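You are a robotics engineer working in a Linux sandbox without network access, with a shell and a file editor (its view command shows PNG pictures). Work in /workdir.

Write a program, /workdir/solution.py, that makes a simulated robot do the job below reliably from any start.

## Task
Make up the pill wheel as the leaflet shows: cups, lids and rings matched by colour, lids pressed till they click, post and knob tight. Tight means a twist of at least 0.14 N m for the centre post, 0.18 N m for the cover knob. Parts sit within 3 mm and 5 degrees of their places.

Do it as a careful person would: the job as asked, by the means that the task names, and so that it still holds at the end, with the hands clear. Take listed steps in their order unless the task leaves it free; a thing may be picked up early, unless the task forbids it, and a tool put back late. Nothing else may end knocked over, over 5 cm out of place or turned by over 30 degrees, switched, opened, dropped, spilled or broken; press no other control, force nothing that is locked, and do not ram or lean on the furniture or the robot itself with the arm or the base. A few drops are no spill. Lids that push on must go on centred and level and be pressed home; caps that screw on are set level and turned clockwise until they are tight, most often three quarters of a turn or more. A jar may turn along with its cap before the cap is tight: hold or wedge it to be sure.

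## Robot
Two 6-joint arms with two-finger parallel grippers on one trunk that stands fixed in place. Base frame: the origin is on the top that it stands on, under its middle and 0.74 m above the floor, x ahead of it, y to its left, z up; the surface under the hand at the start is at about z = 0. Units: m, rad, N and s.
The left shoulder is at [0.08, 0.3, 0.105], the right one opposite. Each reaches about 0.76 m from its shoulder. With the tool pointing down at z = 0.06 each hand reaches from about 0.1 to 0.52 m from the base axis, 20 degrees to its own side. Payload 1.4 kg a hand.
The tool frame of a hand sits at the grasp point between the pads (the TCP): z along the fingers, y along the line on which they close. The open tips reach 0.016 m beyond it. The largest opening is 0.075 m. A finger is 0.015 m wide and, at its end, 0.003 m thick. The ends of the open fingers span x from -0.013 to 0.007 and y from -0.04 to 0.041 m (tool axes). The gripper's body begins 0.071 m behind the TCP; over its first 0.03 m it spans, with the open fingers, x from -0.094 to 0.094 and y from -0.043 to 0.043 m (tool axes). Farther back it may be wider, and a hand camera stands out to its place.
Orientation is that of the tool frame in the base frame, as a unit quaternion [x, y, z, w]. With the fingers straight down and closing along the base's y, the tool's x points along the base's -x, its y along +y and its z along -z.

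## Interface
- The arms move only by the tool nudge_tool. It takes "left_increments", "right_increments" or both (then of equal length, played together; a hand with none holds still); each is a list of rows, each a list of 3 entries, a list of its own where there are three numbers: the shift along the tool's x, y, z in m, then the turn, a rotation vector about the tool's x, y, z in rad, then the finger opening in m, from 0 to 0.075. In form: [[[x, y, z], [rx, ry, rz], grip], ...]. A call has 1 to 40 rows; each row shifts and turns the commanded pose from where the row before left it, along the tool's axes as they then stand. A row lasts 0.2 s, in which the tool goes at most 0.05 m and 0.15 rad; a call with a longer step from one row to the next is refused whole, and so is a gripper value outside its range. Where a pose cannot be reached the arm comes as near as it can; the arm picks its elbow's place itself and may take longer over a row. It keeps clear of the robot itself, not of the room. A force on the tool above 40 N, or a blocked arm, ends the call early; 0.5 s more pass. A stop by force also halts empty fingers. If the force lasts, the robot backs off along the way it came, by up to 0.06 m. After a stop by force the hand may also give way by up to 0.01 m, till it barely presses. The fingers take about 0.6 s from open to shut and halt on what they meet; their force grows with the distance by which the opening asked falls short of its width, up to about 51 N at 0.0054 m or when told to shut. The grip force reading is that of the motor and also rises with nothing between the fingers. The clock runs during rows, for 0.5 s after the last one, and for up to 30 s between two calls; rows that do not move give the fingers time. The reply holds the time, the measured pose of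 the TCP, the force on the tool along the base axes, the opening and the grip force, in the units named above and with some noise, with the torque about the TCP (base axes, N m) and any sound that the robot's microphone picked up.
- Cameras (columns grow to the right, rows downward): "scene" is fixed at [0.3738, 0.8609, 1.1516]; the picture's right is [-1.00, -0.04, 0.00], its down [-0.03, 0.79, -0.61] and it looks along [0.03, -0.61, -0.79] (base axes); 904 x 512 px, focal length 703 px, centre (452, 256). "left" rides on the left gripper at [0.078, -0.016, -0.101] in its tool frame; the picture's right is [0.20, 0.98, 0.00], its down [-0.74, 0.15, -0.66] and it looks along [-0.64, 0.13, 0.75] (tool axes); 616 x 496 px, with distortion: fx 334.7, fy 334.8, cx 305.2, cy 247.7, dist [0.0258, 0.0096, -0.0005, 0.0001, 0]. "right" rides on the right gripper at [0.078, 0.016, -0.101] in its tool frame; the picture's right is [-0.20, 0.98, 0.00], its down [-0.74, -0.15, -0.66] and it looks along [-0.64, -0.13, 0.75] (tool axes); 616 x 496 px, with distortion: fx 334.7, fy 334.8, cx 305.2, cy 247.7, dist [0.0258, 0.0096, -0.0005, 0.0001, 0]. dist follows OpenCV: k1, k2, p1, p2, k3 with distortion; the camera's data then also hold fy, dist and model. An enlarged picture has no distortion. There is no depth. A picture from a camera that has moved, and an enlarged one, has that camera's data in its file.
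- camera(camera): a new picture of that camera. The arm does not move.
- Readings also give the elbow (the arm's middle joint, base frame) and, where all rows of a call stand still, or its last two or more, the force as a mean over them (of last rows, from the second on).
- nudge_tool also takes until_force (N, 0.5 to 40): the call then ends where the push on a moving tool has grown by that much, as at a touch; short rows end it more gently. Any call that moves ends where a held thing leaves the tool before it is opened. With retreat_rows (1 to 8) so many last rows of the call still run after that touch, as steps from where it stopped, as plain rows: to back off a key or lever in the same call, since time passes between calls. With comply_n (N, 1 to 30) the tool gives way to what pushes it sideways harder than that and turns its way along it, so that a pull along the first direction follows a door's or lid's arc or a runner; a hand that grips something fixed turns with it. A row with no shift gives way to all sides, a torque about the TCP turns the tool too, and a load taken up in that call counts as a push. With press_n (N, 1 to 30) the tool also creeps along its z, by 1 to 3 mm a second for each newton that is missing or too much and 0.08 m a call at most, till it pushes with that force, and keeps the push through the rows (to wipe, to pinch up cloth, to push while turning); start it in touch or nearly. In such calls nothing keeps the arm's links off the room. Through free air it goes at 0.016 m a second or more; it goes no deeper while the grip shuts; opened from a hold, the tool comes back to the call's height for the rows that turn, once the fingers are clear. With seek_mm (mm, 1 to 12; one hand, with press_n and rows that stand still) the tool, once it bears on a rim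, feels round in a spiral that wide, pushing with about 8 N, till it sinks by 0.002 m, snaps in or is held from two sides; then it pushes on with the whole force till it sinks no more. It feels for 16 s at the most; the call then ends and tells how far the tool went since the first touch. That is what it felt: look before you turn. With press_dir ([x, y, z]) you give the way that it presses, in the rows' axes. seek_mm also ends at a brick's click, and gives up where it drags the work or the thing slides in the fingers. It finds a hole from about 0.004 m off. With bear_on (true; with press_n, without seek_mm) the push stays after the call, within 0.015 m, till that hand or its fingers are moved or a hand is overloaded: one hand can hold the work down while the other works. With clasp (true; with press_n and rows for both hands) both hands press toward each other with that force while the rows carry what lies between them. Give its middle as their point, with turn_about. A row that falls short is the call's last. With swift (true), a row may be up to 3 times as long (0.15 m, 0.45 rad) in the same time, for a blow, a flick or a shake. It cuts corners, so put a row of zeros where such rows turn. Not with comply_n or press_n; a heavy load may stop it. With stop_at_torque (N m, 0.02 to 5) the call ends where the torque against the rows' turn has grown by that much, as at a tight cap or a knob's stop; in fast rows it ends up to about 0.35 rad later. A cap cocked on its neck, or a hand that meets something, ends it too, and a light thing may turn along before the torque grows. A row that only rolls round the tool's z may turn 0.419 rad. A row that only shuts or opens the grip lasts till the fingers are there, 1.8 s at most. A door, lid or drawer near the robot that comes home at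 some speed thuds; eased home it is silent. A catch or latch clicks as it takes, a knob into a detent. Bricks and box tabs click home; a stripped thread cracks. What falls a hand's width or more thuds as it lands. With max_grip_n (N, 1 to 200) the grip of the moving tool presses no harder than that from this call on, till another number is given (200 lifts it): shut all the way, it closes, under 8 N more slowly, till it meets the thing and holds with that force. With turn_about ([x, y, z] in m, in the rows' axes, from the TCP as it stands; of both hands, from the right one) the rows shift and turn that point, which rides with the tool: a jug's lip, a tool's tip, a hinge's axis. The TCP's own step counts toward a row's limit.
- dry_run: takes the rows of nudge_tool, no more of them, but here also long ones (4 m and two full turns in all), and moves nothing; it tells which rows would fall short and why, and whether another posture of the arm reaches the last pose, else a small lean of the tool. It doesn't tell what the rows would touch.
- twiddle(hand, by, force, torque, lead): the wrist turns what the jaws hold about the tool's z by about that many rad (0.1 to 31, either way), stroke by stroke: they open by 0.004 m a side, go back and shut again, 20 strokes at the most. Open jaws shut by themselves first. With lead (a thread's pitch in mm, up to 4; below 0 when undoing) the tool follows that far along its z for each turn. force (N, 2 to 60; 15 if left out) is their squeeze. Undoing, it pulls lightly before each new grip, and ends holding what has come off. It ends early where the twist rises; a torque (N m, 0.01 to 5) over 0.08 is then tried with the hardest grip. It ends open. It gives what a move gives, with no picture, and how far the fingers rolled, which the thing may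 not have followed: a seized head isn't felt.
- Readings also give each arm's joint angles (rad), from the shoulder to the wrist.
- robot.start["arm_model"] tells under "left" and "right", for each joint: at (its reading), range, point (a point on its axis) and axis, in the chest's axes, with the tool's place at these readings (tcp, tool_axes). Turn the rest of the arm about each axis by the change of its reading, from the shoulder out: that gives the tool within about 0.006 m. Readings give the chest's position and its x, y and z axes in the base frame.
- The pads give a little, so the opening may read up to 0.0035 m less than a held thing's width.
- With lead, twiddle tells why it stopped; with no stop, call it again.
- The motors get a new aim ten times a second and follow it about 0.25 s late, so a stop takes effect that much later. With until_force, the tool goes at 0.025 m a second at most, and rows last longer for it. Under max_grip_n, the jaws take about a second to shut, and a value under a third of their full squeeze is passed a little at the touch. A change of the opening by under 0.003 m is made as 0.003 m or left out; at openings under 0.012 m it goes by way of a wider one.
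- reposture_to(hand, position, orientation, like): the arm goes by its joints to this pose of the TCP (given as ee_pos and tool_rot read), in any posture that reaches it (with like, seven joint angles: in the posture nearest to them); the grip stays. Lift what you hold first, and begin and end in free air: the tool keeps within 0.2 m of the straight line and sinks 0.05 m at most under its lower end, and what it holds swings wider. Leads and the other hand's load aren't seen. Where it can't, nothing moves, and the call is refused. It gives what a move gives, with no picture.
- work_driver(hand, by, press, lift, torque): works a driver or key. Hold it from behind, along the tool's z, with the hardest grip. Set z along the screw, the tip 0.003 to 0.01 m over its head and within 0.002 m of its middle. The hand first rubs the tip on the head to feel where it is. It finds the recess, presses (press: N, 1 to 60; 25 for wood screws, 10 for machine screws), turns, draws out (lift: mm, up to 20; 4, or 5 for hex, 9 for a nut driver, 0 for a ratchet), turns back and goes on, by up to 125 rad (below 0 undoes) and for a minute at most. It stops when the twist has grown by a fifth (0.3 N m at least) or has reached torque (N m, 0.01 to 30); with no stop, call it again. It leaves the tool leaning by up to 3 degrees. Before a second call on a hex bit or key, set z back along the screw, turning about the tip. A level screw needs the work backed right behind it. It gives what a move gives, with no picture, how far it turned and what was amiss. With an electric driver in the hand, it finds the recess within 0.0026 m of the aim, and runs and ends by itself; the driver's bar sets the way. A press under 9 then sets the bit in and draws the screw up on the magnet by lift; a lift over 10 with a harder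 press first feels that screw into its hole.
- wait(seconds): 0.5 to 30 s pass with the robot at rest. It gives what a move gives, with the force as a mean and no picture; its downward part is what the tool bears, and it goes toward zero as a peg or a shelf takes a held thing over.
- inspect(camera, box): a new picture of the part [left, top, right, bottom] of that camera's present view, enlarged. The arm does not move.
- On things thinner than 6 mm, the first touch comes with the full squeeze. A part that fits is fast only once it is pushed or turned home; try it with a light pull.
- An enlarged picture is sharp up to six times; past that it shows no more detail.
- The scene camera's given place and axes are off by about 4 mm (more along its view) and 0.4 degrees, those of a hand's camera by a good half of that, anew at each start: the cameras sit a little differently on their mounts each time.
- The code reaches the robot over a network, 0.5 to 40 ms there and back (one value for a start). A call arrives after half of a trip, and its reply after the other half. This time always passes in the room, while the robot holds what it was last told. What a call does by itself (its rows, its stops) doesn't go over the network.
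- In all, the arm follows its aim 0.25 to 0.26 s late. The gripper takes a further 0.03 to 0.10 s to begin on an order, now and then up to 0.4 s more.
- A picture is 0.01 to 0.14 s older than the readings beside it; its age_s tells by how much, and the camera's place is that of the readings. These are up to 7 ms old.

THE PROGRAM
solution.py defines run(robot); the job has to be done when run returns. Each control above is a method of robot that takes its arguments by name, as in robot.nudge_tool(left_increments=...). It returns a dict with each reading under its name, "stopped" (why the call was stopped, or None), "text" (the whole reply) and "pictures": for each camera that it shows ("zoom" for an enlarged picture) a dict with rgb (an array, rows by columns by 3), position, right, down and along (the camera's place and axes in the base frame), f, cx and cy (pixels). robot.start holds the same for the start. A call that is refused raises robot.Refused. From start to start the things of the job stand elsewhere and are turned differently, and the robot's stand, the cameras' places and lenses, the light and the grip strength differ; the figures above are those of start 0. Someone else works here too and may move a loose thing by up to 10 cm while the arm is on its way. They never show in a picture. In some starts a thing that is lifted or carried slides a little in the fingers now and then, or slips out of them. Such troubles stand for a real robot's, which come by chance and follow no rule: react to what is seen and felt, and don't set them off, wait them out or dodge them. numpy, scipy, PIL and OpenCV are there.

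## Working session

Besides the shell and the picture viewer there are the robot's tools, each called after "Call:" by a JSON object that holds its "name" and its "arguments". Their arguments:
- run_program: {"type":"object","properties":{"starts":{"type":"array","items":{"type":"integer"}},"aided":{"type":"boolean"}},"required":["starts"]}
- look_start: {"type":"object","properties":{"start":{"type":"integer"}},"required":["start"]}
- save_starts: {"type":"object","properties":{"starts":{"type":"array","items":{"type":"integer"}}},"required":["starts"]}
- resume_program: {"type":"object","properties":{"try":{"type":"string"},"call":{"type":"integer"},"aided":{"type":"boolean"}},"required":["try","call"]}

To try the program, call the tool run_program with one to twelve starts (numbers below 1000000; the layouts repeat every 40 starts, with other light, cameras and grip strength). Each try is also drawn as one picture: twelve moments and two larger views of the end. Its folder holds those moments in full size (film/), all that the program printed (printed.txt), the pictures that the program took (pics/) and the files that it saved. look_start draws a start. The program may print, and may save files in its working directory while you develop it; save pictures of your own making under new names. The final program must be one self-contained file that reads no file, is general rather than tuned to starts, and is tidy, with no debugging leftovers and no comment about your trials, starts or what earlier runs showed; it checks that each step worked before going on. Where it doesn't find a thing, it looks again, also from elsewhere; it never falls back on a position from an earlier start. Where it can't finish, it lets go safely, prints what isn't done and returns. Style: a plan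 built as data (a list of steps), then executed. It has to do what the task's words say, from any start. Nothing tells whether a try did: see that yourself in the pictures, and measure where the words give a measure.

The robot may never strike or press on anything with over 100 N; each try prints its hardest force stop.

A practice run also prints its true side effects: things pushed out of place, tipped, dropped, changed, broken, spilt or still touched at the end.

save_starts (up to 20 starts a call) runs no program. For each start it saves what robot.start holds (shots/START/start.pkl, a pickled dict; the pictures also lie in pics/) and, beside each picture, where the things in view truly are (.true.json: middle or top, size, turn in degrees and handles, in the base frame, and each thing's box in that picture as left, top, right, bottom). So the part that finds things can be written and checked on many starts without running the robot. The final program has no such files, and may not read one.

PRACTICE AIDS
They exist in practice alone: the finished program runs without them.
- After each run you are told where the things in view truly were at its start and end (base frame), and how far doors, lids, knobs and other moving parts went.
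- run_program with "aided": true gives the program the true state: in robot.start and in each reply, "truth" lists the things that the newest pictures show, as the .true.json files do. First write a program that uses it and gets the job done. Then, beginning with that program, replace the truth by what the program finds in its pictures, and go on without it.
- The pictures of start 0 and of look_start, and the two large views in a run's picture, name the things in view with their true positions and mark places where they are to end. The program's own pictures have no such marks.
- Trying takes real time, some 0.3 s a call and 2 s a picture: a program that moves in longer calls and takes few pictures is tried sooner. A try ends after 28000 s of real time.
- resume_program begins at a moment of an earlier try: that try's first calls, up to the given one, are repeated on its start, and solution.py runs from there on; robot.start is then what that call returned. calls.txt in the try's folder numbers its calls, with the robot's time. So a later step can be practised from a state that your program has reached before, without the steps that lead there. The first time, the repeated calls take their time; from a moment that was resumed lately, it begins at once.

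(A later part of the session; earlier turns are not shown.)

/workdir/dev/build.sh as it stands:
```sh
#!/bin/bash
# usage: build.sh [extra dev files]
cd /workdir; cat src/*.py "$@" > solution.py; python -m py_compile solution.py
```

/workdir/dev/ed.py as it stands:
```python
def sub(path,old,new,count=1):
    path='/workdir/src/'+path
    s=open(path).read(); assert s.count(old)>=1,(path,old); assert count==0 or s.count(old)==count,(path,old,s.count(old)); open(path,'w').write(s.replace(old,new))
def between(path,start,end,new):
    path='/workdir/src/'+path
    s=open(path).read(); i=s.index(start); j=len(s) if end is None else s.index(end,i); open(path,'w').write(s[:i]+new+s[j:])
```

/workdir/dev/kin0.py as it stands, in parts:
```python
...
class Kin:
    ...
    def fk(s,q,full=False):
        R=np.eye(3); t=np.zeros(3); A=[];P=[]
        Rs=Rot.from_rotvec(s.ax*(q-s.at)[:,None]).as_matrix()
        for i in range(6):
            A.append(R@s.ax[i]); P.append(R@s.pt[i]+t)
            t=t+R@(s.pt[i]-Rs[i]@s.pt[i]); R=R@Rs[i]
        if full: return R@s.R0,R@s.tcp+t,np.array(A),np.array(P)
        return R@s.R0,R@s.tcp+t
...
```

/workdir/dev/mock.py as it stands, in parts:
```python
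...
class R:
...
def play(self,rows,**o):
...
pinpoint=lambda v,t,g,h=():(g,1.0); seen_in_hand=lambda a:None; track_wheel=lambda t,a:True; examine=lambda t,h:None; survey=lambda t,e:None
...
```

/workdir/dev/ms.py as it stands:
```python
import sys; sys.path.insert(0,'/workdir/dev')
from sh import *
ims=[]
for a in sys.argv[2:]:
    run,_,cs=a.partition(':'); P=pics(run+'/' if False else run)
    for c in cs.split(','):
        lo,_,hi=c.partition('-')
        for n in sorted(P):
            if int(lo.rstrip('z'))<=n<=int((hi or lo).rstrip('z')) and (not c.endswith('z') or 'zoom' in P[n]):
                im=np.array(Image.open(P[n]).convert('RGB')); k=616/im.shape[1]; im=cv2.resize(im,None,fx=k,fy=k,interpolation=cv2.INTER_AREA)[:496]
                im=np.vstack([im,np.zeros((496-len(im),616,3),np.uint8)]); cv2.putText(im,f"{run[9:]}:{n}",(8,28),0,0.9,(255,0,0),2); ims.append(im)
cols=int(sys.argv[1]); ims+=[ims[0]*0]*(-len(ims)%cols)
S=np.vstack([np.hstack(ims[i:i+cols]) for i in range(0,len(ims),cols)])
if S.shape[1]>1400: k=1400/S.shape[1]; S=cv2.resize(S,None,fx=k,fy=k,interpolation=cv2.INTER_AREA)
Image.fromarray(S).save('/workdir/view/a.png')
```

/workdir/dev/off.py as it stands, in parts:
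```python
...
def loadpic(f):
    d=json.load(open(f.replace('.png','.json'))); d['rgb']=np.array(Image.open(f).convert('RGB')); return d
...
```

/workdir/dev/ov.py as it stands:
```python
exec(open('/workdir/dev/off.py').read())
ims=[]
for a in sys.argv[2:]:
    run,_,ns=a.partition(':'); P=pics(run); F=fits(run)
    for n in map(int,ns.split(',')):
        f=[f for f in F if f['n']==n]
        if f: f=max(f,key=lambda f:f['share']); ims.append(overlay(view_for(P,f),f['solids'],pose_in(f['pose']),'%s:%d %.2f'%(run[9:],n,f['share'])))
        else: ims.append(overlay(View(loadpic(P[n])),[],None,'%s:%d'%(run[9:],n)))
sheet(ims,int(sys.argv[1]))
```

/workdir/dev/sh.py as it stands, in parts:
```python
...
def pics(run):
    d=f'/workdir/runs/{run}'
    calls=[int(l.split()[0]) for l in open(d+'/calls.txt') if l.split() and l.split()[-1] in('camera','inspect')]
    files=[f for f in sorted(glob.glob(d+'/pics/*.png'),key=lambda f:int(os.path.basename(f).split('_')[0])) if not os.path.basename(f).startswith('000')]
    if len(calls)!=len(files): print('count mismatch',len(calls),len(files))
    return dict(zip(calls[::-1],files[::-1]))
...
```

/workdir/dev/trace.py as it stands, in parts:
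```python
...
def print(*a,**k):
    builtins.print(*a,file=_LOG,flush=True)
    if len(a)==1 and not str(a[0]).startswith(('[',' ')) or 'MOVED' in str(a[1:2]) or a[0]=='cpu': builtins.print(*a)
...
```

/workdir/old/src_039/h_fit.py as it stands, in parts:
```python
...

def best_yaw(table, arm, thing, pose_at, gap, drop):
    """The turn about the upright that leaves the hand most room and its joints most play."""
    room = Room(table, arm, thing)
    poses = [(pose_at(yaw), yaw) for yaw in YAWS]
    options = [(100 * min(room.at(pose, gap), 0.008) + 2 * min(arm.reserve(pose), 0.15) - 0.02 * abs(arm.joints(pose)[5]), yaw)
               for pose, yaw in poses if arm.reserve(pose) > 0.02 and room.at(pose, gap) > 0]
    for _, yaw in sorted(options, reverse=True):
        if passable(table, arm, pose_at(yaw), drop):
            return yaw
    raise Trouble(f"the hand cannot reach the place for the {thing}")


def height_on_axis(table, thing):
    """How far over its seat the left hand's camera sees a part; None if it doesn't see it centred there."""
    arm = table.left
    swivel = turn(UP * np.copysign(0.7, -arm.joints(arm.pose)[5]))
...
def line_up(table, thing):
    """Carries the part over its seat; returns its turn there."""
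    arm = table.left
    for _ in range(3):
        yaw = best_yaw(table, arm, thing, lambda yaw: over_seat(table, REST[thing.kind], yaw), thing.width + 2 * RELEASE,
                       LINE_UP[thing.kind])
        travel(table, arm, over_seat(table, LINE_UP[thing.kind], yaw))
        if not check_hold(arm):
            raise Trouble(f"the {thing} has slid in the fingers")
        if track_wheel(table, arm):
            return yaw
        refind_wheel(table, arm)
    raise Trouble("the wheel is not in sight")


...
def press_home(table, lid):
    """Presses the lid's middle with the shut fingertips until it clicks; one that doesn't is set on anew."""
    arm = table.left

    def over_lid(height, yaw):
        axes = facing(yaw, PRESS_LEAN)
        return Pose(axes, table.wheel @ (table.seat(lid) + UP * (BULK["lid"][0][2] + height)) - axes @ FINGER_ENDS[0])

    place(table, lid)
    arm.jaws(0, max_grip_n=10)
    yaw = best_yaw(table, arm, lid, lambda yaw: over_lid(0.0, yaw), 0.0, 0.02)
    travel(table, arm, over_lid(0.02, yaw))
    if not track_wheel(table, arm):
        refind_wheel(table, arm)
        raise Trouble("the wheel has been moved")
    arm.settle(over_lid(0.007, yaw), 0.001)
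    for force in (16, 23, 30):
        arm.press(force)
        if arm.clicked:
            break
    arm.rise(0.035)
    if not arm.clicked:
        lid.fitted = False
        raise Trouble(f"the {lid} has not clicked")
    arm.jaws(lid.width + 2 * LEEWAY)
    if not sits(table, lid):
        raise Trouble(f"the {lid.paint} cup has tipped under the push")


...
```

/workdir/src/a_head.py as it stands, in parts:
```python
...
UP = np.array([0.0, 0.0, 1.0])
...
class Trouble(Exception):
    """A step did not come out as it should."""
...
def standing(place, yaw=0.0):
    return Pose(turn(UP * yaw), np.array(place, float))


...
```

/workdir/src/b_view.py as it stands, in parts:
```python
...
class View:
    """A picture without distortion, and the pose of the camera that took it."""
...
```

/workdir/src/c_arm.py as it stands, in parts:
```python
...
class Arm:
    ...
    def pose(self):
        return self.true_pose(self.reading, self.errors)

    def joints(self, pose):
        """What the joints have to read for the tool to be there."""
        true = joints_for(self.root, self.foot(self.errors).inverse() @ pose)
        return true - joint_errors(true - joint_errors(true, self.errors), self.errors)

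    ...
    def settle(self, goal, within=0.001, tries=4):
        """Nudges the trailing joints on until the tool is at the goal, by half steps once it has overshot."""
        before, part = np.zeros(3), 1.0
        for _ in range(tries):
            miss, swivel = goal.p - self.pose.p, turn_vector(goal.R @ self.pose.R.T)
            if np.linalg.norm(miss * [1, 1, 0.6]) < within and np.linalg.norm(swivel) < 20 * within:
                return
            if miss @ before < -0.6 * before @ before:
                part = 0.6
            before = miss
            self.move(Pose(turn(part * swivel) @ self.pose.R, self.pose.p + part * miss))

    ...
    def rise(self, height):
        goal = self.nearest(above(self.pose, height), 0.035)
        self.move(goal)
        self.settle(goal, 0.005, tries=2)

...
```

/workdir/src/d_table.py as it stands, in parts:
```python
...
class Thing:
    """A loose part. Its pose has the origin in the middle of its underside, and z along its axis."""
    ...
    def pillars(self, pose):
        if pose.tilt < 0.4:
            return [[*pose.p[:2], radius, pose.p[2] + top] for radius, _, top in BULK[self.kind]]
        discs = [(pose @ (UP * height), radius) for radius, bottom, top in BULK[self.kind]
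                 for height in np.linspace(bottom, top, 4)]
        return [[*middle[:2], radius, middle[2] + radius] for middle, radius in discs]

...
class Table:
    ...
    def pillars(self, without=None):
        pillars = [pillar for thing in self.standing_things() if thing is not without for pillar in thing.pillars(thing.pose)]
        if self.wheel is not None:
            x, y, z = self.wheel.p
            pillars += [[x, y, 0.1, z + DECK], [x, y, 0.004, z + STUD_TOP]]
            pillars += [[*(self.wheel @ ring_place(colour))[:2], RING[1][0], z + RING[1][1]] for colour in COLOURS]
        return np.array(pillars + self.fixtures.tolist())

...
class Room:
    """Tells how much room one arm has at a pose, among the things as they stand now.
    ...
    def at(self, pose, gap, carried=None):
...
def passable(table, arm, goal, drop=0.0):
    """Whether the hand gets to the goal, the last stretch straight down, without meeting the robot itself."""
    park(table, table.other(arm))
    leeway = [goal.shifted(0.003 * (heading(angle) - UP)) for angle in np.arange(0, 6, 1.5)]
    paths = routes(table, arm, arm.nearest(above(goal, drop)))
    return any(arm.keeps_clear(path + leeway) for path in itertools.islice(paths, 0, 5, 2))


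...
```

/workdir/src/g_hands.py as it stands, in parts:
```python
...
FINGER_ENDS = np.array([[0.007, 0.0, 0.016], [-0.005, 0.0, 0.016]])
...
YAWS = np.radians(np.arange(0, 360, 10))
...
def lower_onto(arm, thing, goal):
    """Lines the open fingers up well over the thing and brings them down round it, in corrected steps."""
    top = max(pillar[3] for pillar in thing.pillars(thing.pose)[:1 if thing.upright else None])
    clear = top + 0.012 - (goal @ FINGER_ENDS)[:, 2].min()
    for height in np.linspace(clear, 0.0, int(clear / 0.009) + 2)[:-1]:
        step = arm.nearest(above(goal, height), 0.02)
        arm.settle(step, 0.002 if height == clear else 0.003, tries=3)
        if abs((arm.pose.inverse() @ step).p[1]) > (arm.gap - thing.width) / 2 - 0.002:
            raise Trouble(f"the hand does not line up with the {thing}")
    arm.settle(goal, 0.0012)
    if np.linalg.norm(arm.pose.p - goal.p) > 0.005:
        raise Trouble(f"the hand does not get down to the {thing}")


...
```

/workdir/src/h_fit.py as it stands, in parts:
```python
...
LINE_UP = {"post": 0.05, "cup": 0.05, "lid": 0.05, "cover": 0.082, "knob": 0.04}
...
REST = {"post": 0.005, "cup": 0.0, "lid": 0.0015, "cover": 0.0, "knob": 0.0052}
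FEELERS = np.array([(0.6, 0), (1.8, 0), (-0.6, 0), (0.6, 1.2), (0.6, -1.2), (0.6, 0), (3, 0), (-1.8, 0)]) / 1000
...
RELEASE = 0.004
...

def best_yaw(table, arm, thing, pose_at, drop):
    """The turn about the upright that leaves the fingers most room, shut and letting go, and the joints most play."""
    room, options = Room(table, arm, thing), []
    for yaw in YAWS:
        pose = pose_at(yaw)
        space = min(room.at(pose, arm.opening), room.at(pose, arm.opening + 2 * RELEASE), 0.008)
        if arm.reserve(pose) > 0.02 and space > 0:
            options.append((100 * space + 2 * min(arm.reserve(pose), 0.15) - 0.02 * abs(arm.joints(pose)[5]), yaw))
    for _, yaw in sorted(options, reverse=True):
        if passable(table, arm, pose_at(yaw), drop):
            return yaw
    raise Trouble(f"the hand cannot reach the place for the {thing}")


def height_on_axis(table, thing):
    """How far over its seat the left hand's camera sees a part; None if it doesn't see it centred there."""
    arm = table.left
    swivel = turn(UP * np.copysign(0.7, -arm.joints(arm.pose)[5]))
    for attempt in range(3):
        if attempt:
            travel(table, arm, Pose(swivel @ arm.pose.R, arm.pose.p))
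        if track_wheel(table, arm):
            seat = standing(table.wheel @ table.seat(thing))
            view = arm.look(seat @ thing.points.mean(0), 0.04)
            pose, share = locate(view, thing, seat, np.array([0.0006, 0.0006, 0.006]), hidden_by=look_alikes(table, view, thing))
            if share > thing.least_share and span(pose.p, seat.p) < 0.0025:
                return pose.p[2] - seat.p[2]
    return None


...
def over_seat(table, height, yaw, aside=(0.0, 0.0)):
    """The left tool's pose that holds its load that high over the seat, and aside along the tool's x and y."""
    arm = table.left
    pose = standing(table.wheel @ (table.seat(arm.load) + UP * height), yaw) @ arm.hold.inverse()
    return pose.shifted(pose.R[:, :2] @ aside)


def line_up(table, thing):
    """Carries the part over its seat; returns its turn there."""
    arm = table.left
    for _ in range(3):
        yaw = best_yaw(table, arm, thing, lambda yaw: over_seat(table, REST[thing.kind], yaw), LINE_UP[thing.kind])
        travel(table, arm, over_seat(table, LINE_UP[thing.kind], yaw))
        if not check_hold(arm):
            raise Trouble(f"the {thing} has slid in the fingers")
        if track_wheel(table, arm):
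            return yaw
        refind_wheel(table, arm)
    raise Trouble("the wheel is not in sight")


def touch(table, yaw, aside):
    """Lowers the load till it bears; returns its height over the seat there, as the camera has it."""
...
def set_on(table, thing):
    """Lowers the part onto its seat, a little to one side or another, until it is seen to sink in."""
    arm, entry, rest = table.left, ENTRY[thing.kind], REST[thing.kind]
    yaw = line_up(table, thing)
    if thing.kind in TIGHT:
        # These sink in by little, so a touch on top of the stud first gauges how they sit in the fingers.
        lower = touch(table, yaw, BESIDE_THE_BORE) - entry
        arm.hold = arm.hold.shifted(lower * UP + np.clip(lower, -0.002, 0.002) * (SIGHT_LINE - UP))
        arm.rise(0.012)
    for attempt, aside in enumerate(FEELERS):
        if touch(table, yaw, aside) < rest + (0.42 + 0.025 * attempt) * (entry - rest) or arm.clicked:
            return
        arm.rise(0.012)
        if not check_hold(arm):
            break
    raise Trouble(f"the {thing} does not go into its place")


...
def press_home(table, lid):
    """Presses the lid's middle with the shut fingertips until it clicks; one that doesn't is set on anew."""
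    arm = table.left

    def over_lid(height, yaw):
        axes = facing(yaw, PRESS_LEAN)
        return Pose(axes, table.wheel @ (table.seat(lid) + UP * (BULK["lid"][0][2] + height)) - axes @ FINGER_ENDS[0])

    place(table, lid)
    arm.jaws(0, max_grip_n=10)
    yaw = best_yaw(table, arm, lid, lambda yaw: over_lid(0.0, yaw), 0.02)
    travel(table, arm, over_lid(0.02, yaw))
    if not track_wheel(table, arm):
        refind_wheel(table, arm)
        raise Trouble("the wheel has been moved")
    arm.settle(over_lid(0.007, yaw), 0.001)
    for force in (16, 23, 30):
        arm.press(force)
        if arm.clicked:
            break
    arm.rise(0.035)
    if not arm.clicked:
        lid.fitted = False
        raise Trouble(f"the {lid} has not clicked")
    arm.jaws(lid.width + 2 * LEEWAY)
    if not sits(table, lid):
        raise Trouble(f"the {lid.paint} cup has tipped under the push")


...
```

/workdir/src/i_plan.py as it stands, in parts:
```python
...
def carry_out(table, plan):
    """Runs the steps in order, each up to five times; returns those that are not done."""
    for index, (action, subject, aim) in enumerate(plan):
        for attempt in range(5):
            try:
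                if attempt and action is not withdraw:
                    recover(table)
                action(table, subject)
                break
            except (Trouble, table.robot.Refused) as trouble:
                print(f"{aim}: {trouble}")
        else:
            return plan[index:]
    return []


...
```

View /workdir/view/a.png

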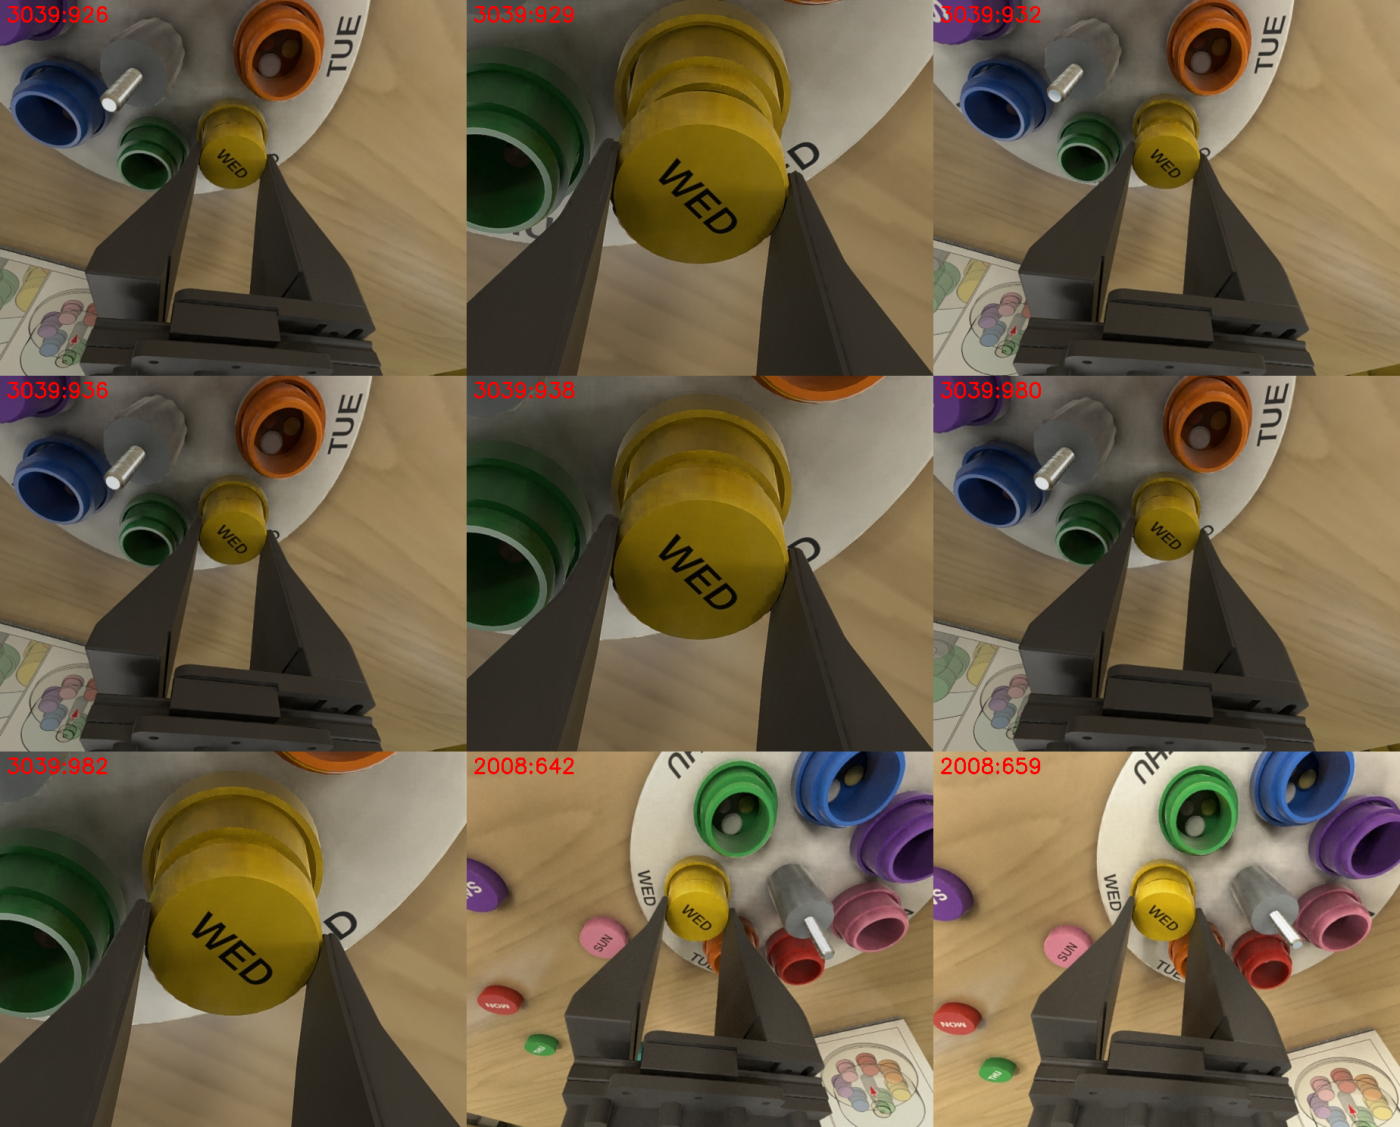

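```bash
cd /workdir && sed -n 30,60p dev/off.py; cat dev/lidbias.py | head -40
```

```text
def sheet(ims,cols=2):
    h,w=ims[0].shape[:2]; ims=[cv2.resize(i,(w,h)) for i in ims]; ims+=[ims[0]*0]*(-len(ims)%cols)
    S=np.vstack([np.hstack(ims[i:i+cols]) for i in range(0,len(ims),cols)])
    if S.shape[1]>1400: k=1400/S.shape[1]; S=cv2.resize(S,None,fx=k,fy=k,interpolation=cv2.INTER_AREA)
    Image.fromarray(S).save('/workdir/view/a.png')
def fits(run): return pickle.load(open(f'/workdir/runs/{run}/fits.pkl','rb'))
def view_for(P,f):
    v=View(loadpic(P[f['n']]),*f['gains']); v.pose=pose_in(f['cam']); return v
exec(open('/workdir/dev/off.py').read())
import re
D=[]
for run in sorted(os.path.basename(r) for r in glob.glob('runs/035*')):
    t=open(f'runs/{run}/trace.txt').read(); P=pics(run); F={f['n']:f for f in fits(run) if f['who'][0]=='track_wheel'}; last={}
    for m in re.finditer(r'\[ *(\d+) [^\]]*\] *-> touch (\w*) lid \[[^\]]*\] at \[([^\]]*)\]',t): last[m.group(2)]=(int(m.group(1)),float(m.group(3).split()[2]))
    for k,(c,(n,z)) in enumerate(last.items()):
        if k in (0,1,3,5,6): D.append((k,c,z,F[n],view_for(P,F[n])))
OLD=rims(SHAPES['cup'])

LID=rims(SHAPES['lid'])
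def trial(name,shapes=None,lidz=0.0):
    Z={}
    for k,c,z,f,v in D:
        sol=[]
        for p,q in f['solids']:
            if shapes and len(q)==len(OLD): sol+=[(p,rims(s)+q[0]-OLD[0]) for s in shapes]
            elif len(q)==len(LID): sol.append((p,q+UP*lidz))
            else: sol.append((p,q))
        p,s=fit(v,sol,pose_in(f['guess']),f['slack'],f['sway'],f['hidden']); seat=ring_place(c)+UP*0.0355
        d=(p@seat)-(pose_in(f['pose'])@seat); tx=(v.pose.p-p@seat)*[1,1,0]; tx/=np.linalg.norm(tx)
        Z.setdefault(k,[]).append((z-d[2]*1000,s,d@tx*1000))
    print(name,' '.join('%d: %.1f±%.1f (%.2f) x%.1f'%(k,np.mean(z,0)[0],np.std(z,0)[0],np.mean(z,0)[1],np.mean(z,0)[2]) for k,z in Z.items()),flush=True)
b=SHAPES['cup'][:3]
trial('two152',[b,((0.0152,0.015),(0.0152,0.028))])
trial('two148',[b,((0.0148,0.015),(0.0148,0.028))],0.0004)
trial('hull145',[b+((0.0145,0.028),)],0.0004)
trial('hull140',[b+((0.014,0.028),)],0.0007)
```

```bash
cd /workdir && sed -i "s/^trial('two152'.*/trial('as is')/" dev/lidbias.py && time python dev/lidbias.py; python dev/ov.py 2 041_start3039:926 035_start2008:642
```

```text
as is 0: 3.2±0.5 (0.70) x0.0 1: 2.7±0.3 (0.76) x-0.0 3: 2.2±0.6 (0.73) x-0.0 5: 1.1±0.4 (0.73) x0.0 6: 0.9±0.5 (0.79) x-0.0
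two148 0: 3.2±0.5 (0.70) x0.0 1: 2.7±0.3 (0.78) x-0.0 3: 2.3±0.5 (0.75) x-0.0 5: 1.5±0.4 (0.75) x-0.0 6: 1.3±0.5 (0.80) x-0.1
hull145 0: 3.2±0.5 (0.70) x0.0 1: 2.7±0.3 (0.78) x-0.0 3: 2.3±0.5 (0.75) x-0.0 5: 1.5±0.4 (0.75) x-0.0 6: 1.3±0.5 (0.80) x-0.1
hull140 0: 3.2±0.5 (0.70) x0.0 1: 2.8±0.3 (0.78) x-0.0 3: 2.4±0.4 (0.76) x-0.0 5: 1.7±0.4 (0.76) x-0.1 6: 1.5±0.5 (0.80) x-0.1
real	0m39.576s
user	0m38.107s
sys	0m1.867s
```

View /workdir/view/a.png

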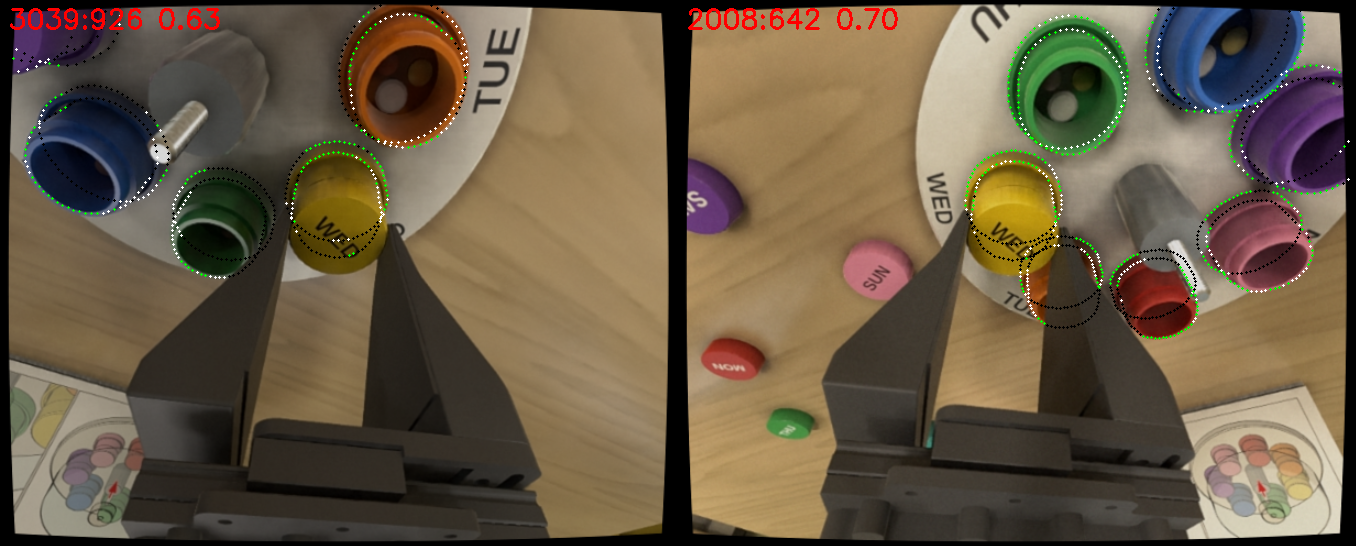

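```bash
cd /workdir && python - <<'EOF'
import sys; sys.path.insert(0,'dev')
from ed import *
sub('h_fit.py','''    for attempt, aside in enumerate(FEELERS):
        if touch(table, yaw, aside) < rest + (0.42 + 0.025 * attempt) * (entry - rest) or arm.clicked:
            return
        arm.rise(0.012)
''','''    # Among open cups a lid looks a little higher than it is.
    bias = 0.00013 * sum(not lid.fitted for lid in table.lids.values()) if thing.kind == "lid" else 0.0
    for attempt, aside in enumerate(FEELERS):
        if touch(table, yaw, aside) - bias < rest + (0.42 + 0.025 * attempt) * (entry - rest) or arm.clicked:
            return
        arm.rise(LINE_UP[thing.kind] - entry)
''')
sub('i_plan.py','each up to five times','each up to six times'); sub('i_plan.py','range(5)','range(6)')
EOF
grep -h -B3 "does not get down\|does not line up" runs/03[59]*/trace.txt runs/041*/trace.txt | cut -c1-220 | head -60; for r in runs/035* runs/039* runs/040* runs/041*; do grep -v "^cpu\|made up\|MOVED" $r/printed.txt; done | sed 's/.*: the/the/; s/\(red\|orange\|yellow\|green\|blue\|purple\|pink\) //' | cut -c1-90 | sort | uniq -c | sort -rn
```

```text
[ 159  138.3s]  take left post (0.9548 -0.6800 0.0000)
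[ 162  143.3s]     -> pin post shift [-4.45  1.79  0.34] share 0.81 hollow 0.97
[ 171  151.6s]     -> lower gap 10 res 0.29 [[6,-2,-5],[0,2,1],[-4,0,2],[-2,0,2],[-1,1,4],[-5,2,11],[-4,3,10],[-4,3,10],[-4,3,9]]
set the post on: the hand does not get down to the post
--
[ 832  925.4s]     left hand out of reach, approached as far as the arm can: row 1 (row 1: the arm would meet the robot's body; short by 0.007 m and 0.0 rad)
[ 833  926.1s]     left hand out of reach, approached as far as the arm can: row 1 (row 1: the arm would meet the robot's body; short by 0.008 m and 0.0 rad)
[ 833  926.1s]     -> lower gap 10 res 0.20 [[0,-1,-1],[0,0,-2],[0,0,7],[0,0,7],[0,0,7],[0,0,7]]
set the blue lid on: the hand does not get down to the blue lid
--
[ 925  968.2s]     left hand out of reach, approached as far as the arm can: row 1 (row 1: the arm would meet the robot's body; short by 0.02 m and 0.0 rad)
[ 926  968.9s]     left hand out of reach, approached as far as the arm can: row 1 (row 1: the arm would meet the robot's body; short by 0.016 m and 0.0 rad)
[ 926  968.9s]     -> lower gap 10 res 0.31 [[2,-2,16],[2,-2,16],[2,-2,16],[2,-2,23],[2,-2,23],[2,-2,23],[2,-2,30],[2,-2,30],[2,-2,30],[2,-2,36],[2,-2,36],[2,-2,36],[2,-2,36]]
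set the blue lid on: the hand does not get down to the blue lid
--
[ 527  632.1s]  take left yellow cup (0.0448 0.8000 0.0000)
[ 530  639.7s]     -> pin yellow cup shift [1.18 1.62 2.95] share 0.98 hollow 0.49
[ 538  647.3s]     -> lower gap 10 res 0.26 [[1,0,2],[-3,1,-1],[-1,0,-1],[3,0,1],[2,0,1],[-2,0,-2],[-1,0,-2],[-5,0,-2]]
put the yellow cup in its ring: the hand does not get down to the yellow cup
--
[ 432  585.1s]  take left orange cup (-0.1596 0.4500 0.0000)
[ 435  593.5s]     -> pin orange cup shift [-1.16  2.6   1.66] share 0.98 hollow 0.49
[ 444  602.1s]     -> lower gap 10 res 0.30 [[0,-1,1],[4,0,3],[1,0,0],[-2,0,0],[-1,0,0],[1,1,1],[2,0,0],[-3,0,-4],[-2,-1,-3]]
put the orange cup in its ring: the hand does not get down to the orange cup
     12 the right arm could not be calibrated
     10 the post is not where it was
      9 the lid does not go into its place
      6 the cup is not where it was
      6 put the cover on: no hand can take the cover
      5 the cup has slid in the fingers
      5 the cup does not go into its place
      4 the hand does not get down to the cup
      4 put the cup in its ring: not found: green cup
      3 the held thing left the tool; the commanded pose is now the measuone
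      2 the post has slid in the fingers
      2 the lid is not where it was
      2 the hand does not get down to the lid
      2 the fingers missed the cover
      2 the cover is not where it was
      2 the cover has to be taken another way
      2 Not done: put the cover on, set the knob on, screw the knob tight
      2 Not done: calibrate the right arm, find the parts
      1 the hand does not get down to the post
      1 the force on the tool passed its limit at 40 N (the readings are from after the stop); the
      1 the fingers missed the lid
      1 the fingers missed the cup
      1 Not done: set the post on, screw the post tight, put the cup in its ring, put the pink cup
      1 Not done: put the cup in its ring, put the yellow cup in its ring, set the purple lid on, 
```

```bash
cd /workdir && python - <<'EOF'
import sys; sys.path.insert(0,'dev')
from ed import *
sub('c_arm.py','''        for _ in range(tries):
''','''        for limit in [within] * tries + [2 * within] * 2:
''')
sub('c_arm.py','< within and np.linalg.norm(swivel) < 20 * within:','< limit and np.linalg.norm(swivel) < 20 * limit:')
EOF
cat runs/040_start3036/printed.txt; python - <<'EOF'
import sys; sys.path.insert(0,'/workdir/dev')
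from sh import *
P=pics('040_start3036'); print([(n,P[n].split('_')[-1][0]) for n in sorted(P)[-60:]])
EOF
```

```text
put the blue cup in its ring: the blue cup is not where it was
set the purple lid on: the purple lid does not go into its place
put the cover on: the left arm stopped in row 2 (left hand): the force on the tool passed its limit at 40 N (the readings are from after the stop); the commanded pose is now the measured one
The pill wheel is made up.
[(887, 'z'), (892, 'z'), (893, 'l'), (895, 'l'), (903, 'l'), (906, 'l'), (907, 'z'), (912, 'l'), (922, 'l'), (923, 'z'), (924, 's'), (928, 'z'), (934, 'z'), (939, 'z'), (940, 'l'), (944, 'l'), (952, 'l'), (955, 'l'), (956, 'z'), (961, 'l'), (968, 'l'), (969, 'z'), (970, 's'), (974, 'z'), (979, 'z'), (992, 'z'), (996, 's'), (1000, 'z'), (1005, 'z'), (1010, 'z'), (1011, 'l'), (1015, 'l'), (1018, 'l'), (1021, 'l'), (1022, 'z'), (1023, 's'), (1027, 'z'), (1035, 'z'), (1040, 'z'), (1041, 'l'), (1044, 'l'), (1050, 'l'), (1055, 'l'), (1058, 'l'), (1061, 'l'), (1062, 'z'), (1064, 'l'), (1071, 'l'), (1079, 'l'), (1088, 'l'), (1097, 'l'), (1105, 'l'), (1114, 'l'), (1123, 'l'), (1130, 'l'), (1139, 'l'), (1147, 'l'), (1156, 'l'), (1165, 'l'), (1166, 'z')]
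```

```bash
cd /workdir && sed -n 970,1022p runs/040_start3036/calls.txt | tr '\n' ';'; python dev/ms.py 3 040_start3036:970-1018
```

```text
970 1042.0 s camera;971 1044.1 s dry_run;972 1044.2 s dry_run;973 1046.5 s nudge_tool;974 1046.5 s inspect;975 1048.1 s nudge_tool;976 1049.0 s nudge_tool;977 1049.9 s nudge_tool;978 1052.0 s nudge_tool;979 1052.1 s inspect;980 1053.3 s nudge_tool;981 1053.5 s dry_run;982 1053.5 s dry_run;983 1057.4 s nudge_tool;984 1058.4 s nudge_tool;985 1061.3 s nudge_tool;986 1062.6 s nudge_tool;987 1063.9 s nudge_tool;988 1064.8 s nudge_tool;989 1065.0 s dry_run;990 1065.0 s dry_run;991 1067.5 s nudge_tool;992 1067.5 s inspect;993 1069.5 s nudge_tool;994 1070.6 s nudge_tool;995 1071.9 s nudge_tool;996 1071.9 s camera;997 1072.2 s dry_run;998 1072.2 s dry_run;999 1074.5 s nudge_tool;1000 1074.6 s inspect;1001 1076.3 s nudge_tool;1002 1077.2 s nudge_tool;1003 1078.2 s nudge_tool;1004 1080.1 s nudge_tool;1005 1080.1 s inspect;1006 1081.3 s nudge_tool;1007 1081.7 s dry_run;1008 1081.9 s dry_run;1009 1086.1 s nudge_tool;1010 1086.1 s inspect;1011 1086.3 s camera;1012 1087.8 s nudge_tool;1013 1088.7 s nudge_tool;1014 1089.6 s nudge_tool;1015 1089.6 s camera;1016 1090.8 s nudge_tool;1017 1094.3 s nudge_tool;1018 1094.3 s camera;1019 1095.6 s nudge_tool;1020 1096.7 s nudge_tool;1021 1096.7 s camera;1022 1097.0 s inspect;
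```

View /workdir/view/a.png

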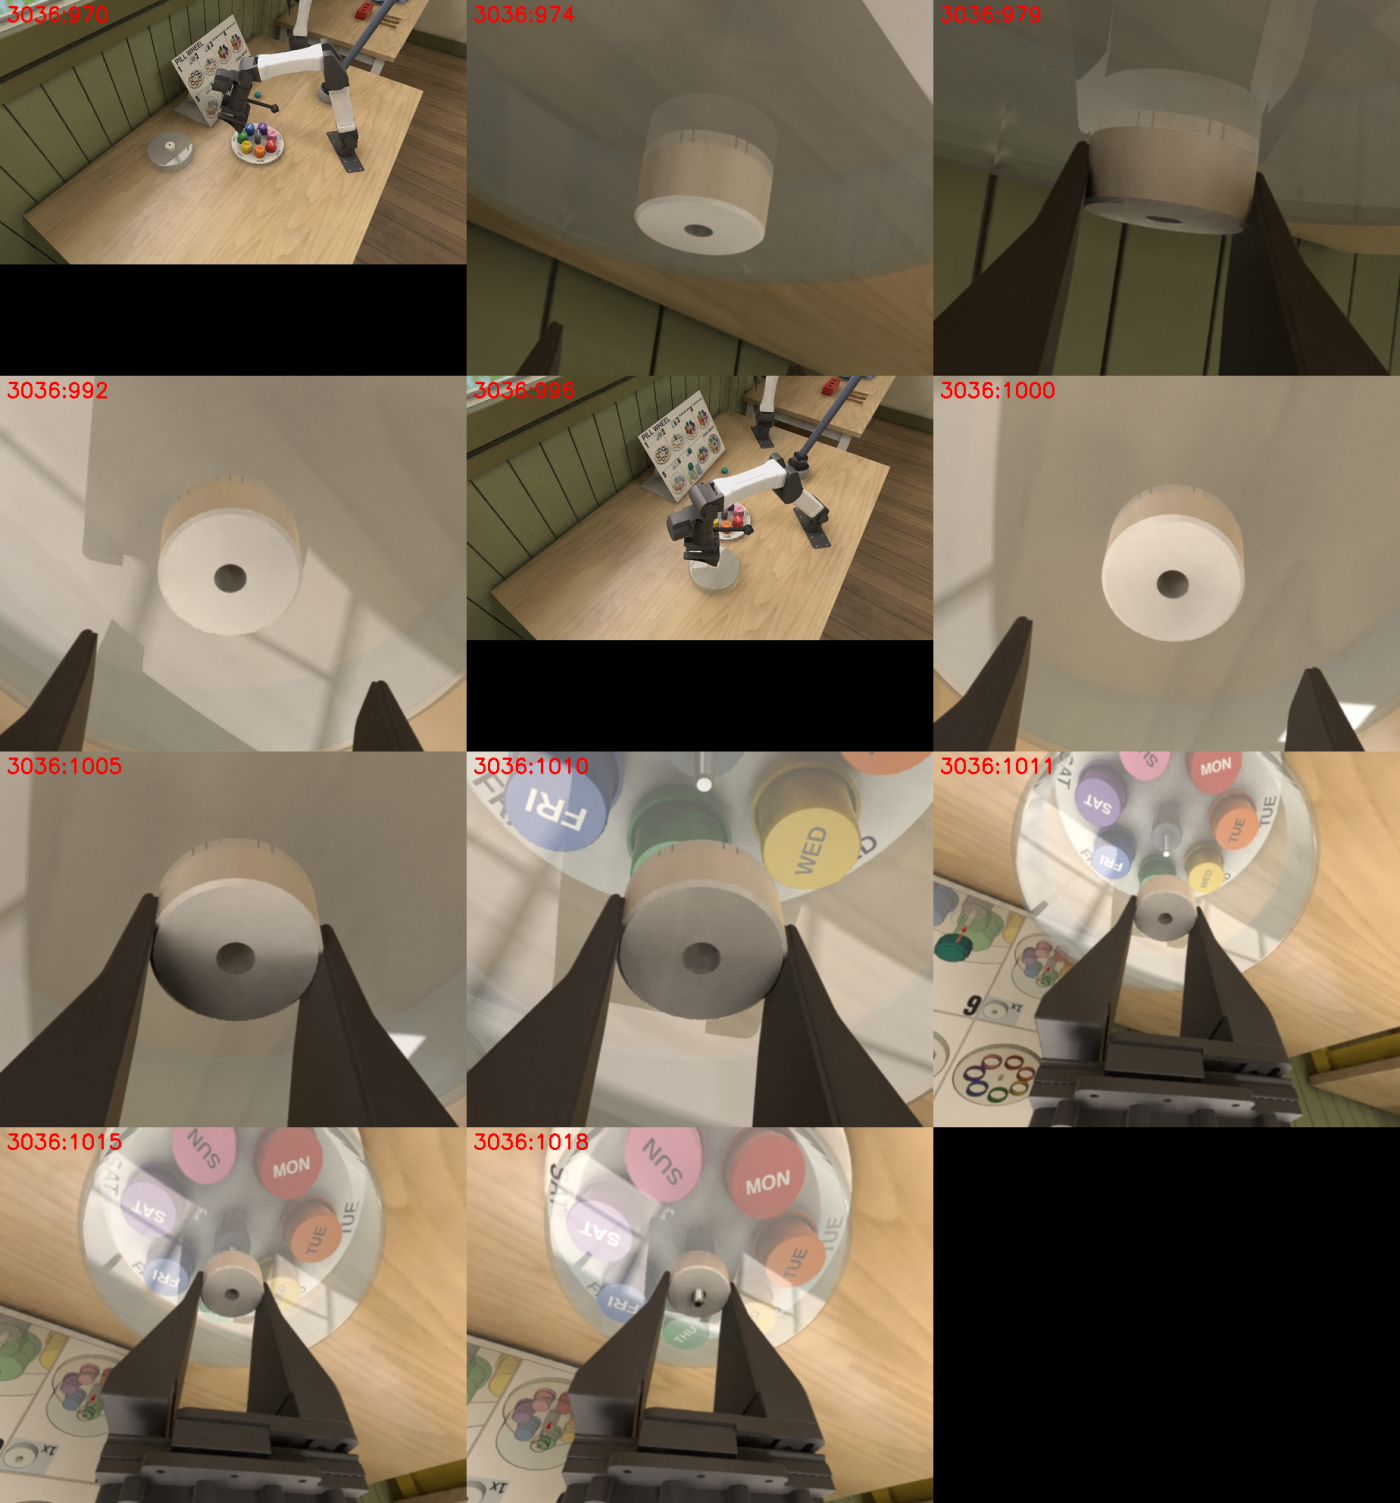

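```bash
cd /workdir && python - <<'EOF'
import sys; sys.path.insert(0,'dev')
from ed import *
sub('g_hands.py','''    top = max(pillar[3] for pillar in thing.pillars(thing.pose)[:1 if thing.upright else None])
    clear = top + 0.012 - (goal @ FINGER_ENDS)[:, 2].min()
''','''    clear = (thing.pose @ thing.points)[:, 2].max() + 0.012 - (goal @ FINGER_ENDS)[:, 2].min()
''')
EOF
cat > /tmp/t.py <<'EOF'
exec(open('/workdir/dev/off.py').read())
P=pics('040_start3036'); c=Thing('cover','clear'); ims=[]
for n,px in ((992,(303,265)),(1000,(316,272))):
    v=View(loadpic(P[n])); ray=v.pose.R@np.append((np.array(px)-v.centre)/v.focal,1)
    top=v.pose.p+ray*0.0338*v.focal[0]/187
    for d in ([0.004,0.003,0.001],[-0.005,0.002,-0.003],[0,-0.008,0.002]):
        g=standing(top-UP*0.057+d); p,s=pinpoint(v,c,g); print(n,(p.p-top+UP*0.057)*1000,s)
EOF
python /tmp/t.py; dev/build.sh; (time OMP_NUM_THREADS=1 python dev/mock.py plain 4 5 15 24 25 31 39 7 27 32 3 36) 2>&1 | tail -30
```

```text
992 [-1.36 -0.13  2.75] 0.7250866037634178
992 [0.23 0.09 0.46] 0.7243267713936186
992 [-1.72 -0.14  3.41] 0.7255523079163798
1000 [-0.04 -0.37  1.91] 0.8113117591806088
1000 [ 0.77  0.66 -0.2 ] 0.8111188864143885
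1000 [-0.27 -0.73  2.68] 0.8121839453502154
 4 FAIL r=0.37 takes=18 rows=1106 dry=70 clear=11 tilt=10 lim=0 17s  ['set the purple lid on: the hand cannot reach the place for the purple lid']
 5 FAIL r=0.37 takes=20 rows=1247 dry=79 clear=12 tilt=9 lim=0 34s grecup:l46/27 yelcup:l53/27 ['set the purple lid on: the hand cannot reach the place for the purple lid']
15 FAIL r=0.42 takes=20 rows=1235 dry=78 clear=9 tilt=10 lim=0 27s yelcup:l46/27 ['set the purple lid on: the hand cannot reach the place for the purple lid']
24 FAIL r=0.29 takes=20 rows=1188 dry=78 clear=12 tilt=11 lim=0 39s  ['set the yellow lid on: the hand cannot reach the place for the yellow lid']
25 FAIL r=0.40 takes=20 rows=1292 dry=79 clear=12 tilt=11 lim=0 29s yelcup:l56/19 grecup:l58/14 ['set the red lid on: the hand cannot reach the place for the red lid']
31 FAIL r=0.40 takes=20 rows=1239 dry=79 clear=10 tilt=11 lim=0 44s grepos:r-34/8 ['set the yellow lid on: the hand cannot reach the place for the yellow lid']
39 FAIL r=0.35 takes=20 rows=1315 dry=79 clear=5 tilt=9 lim=0 38s yelcup:l46/27 ['set the purple lid on: the hand cannot reach the place for the purple lid']
 7 FAIL r=0.38 takes=22 rows=1383 dry=87 clear=9 tilt=9 lim=0 36s yelcup:l46/27 ['set the purple lid on: the hand cannot reach the place for the purple lid']
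27 FAIL r=0.31 takes=17 rows=1169 dry=67 clear=10 tilt=6 lim=0 10s  ['set the yellow lid on: the hand cannot reach the place for the yellow lid']
32 FAIL r=0.21 takes=15 rows=974 dry=58 clear=9 tilt=10 lim=0 14s  ['set the purple lid on: the hand cannot reach the place for the purple lid']
 3 FAIL r=0.34 takes=18 rows=1241 dry=71 clear=12 tilt=11 lim=0 22s  ['set the pink lid on: the hand cannot reach the place for the pink lid']
36 FAIL r=0.33 takes=20 rows=1262 dry=78 clear=12 tilt=10 lim=0 21s yelcup:l46/27 ['set the yellow lid on: the hand cannot reach the place for the yellow lid']

real	2m48.745s
user	5m25.086s
sys	0m0.721s
```

```bash
cd /workdir && python - <<'EOF'
import sys; sys.path.insert(0,'dev')
from ed import *
between('h_fit.py','def best_yaw(','def height_on_axis(','''def best_yaw(table, arm, thing, pose_at, gap, drop):
    """The turn about the upright that leaves the hand most room and its joints most play."""
    room, options = Room(table, arm, thing), []
    for yaw in YAWS:
        pose = pose_at(yaw)
        space, reserve = min(room.at(pose, gap), 0.008), min(arm.reserve(pose), 0.15)
        if reserve > 0.02 and space > 0:
            options.append((100 * space + 2 * reserve - 0.02 * abs(arm.joints(pose)[5]), yaw))
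    for _, yaw in sorted(options, reverse=True):
        if passable(table, arm, pose_at(yaw), drop):
            return yaw
    raise Trouble(f"the hand cannot reach the place for the {thing}")


''')
sub('h_fit.py','''lambda yaw: over_seat(table, REST[thing.kind], yaw), LINE_UP[thing.kind])''','''lambda yaw: over_seat(table, REST[thing.kind], yaw), thing.width + 2 * RELEASE,
                       LINE_UP[thing.kind])''')
sub('h_fit.py','over_lid(0.0, yaw), 0.02)','over_lid(0.0, yaw), 0.0, 0.02)')
EOF
dev/build.sh; (time OMP_NUM_THREADS=1 python dev/mock.py plain 4 5 15 24 25 31 39 7 27 32 3 36) 2>&1 | tail -30; dev/build.sh dev/aid.py dev/trace.py
```

```text
 4 ok   r=0.37 takes=22 rows=1709 dry=102 clear=10 tilt=10 lim=0 22s clecov:l66/18 
 5 ok   r=0.37 takes=25 rows=1995 dry=117 clear=12 tilt=9 lim=0 49s grecup:l46/27 yelcup:l53/27 clecov:l69/17 
15 ok   r=0.42 takes=25 rows=2049 dry=116 clear=11 tilt=10 lim=0 39s yelcup:l46/27 clecov:l69/17 
24 ok   r=0.29 takes=27 rows=2205 dry=128 clear=12 tilt=11 lim=0 45s clecov:l68/24 
25 ok   r=0.40 takes=24 rows=1943 dry=111 clear=12 tilt=11 lim=0 36s yelcup:l56/19 grecup:l58/14 clecov:l69/17 
31 ok   r=0.40 takes=27 rows=2325 dry=129 clear=13 tilt=11 lim=0 59s grepos:r-34/8 clecov:l69/17 
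39 ok   r=0.35 takes=27 rows=2283 dry=127 clear=13 tilt=9 lim=0 58s yelcup:l46/27 clecov:l69/17 
 7 ok   r=0.38 takes=28 rows=2292 dry=131 clear=13 tilt=9 lim=0 53s yelcup:l46/27 clecov:l63/18 
27 ok   r=0.31 takes=26 rows=2445 dry=129 clear=13 tilt=6 lim=0 48s  
32 ok   r=0.21 takes=19 rows=1614 dry=90 clear=9 tilt=10 lim=0 26s  
 3 ok   r=0.34 takes=27 rows=2812 dry=133 clear=-1 tilt=11 lim=0 79s blulid:r-14/8 
36 ok   r=0.33 takes=24 rows=1819 dry=110 clear=12 tilt=9 lim=0 27s yelcup:l46/27 clecov:l48/18 

real	4m44.868s
user	8m51.336s
sys	0m0.636s
```

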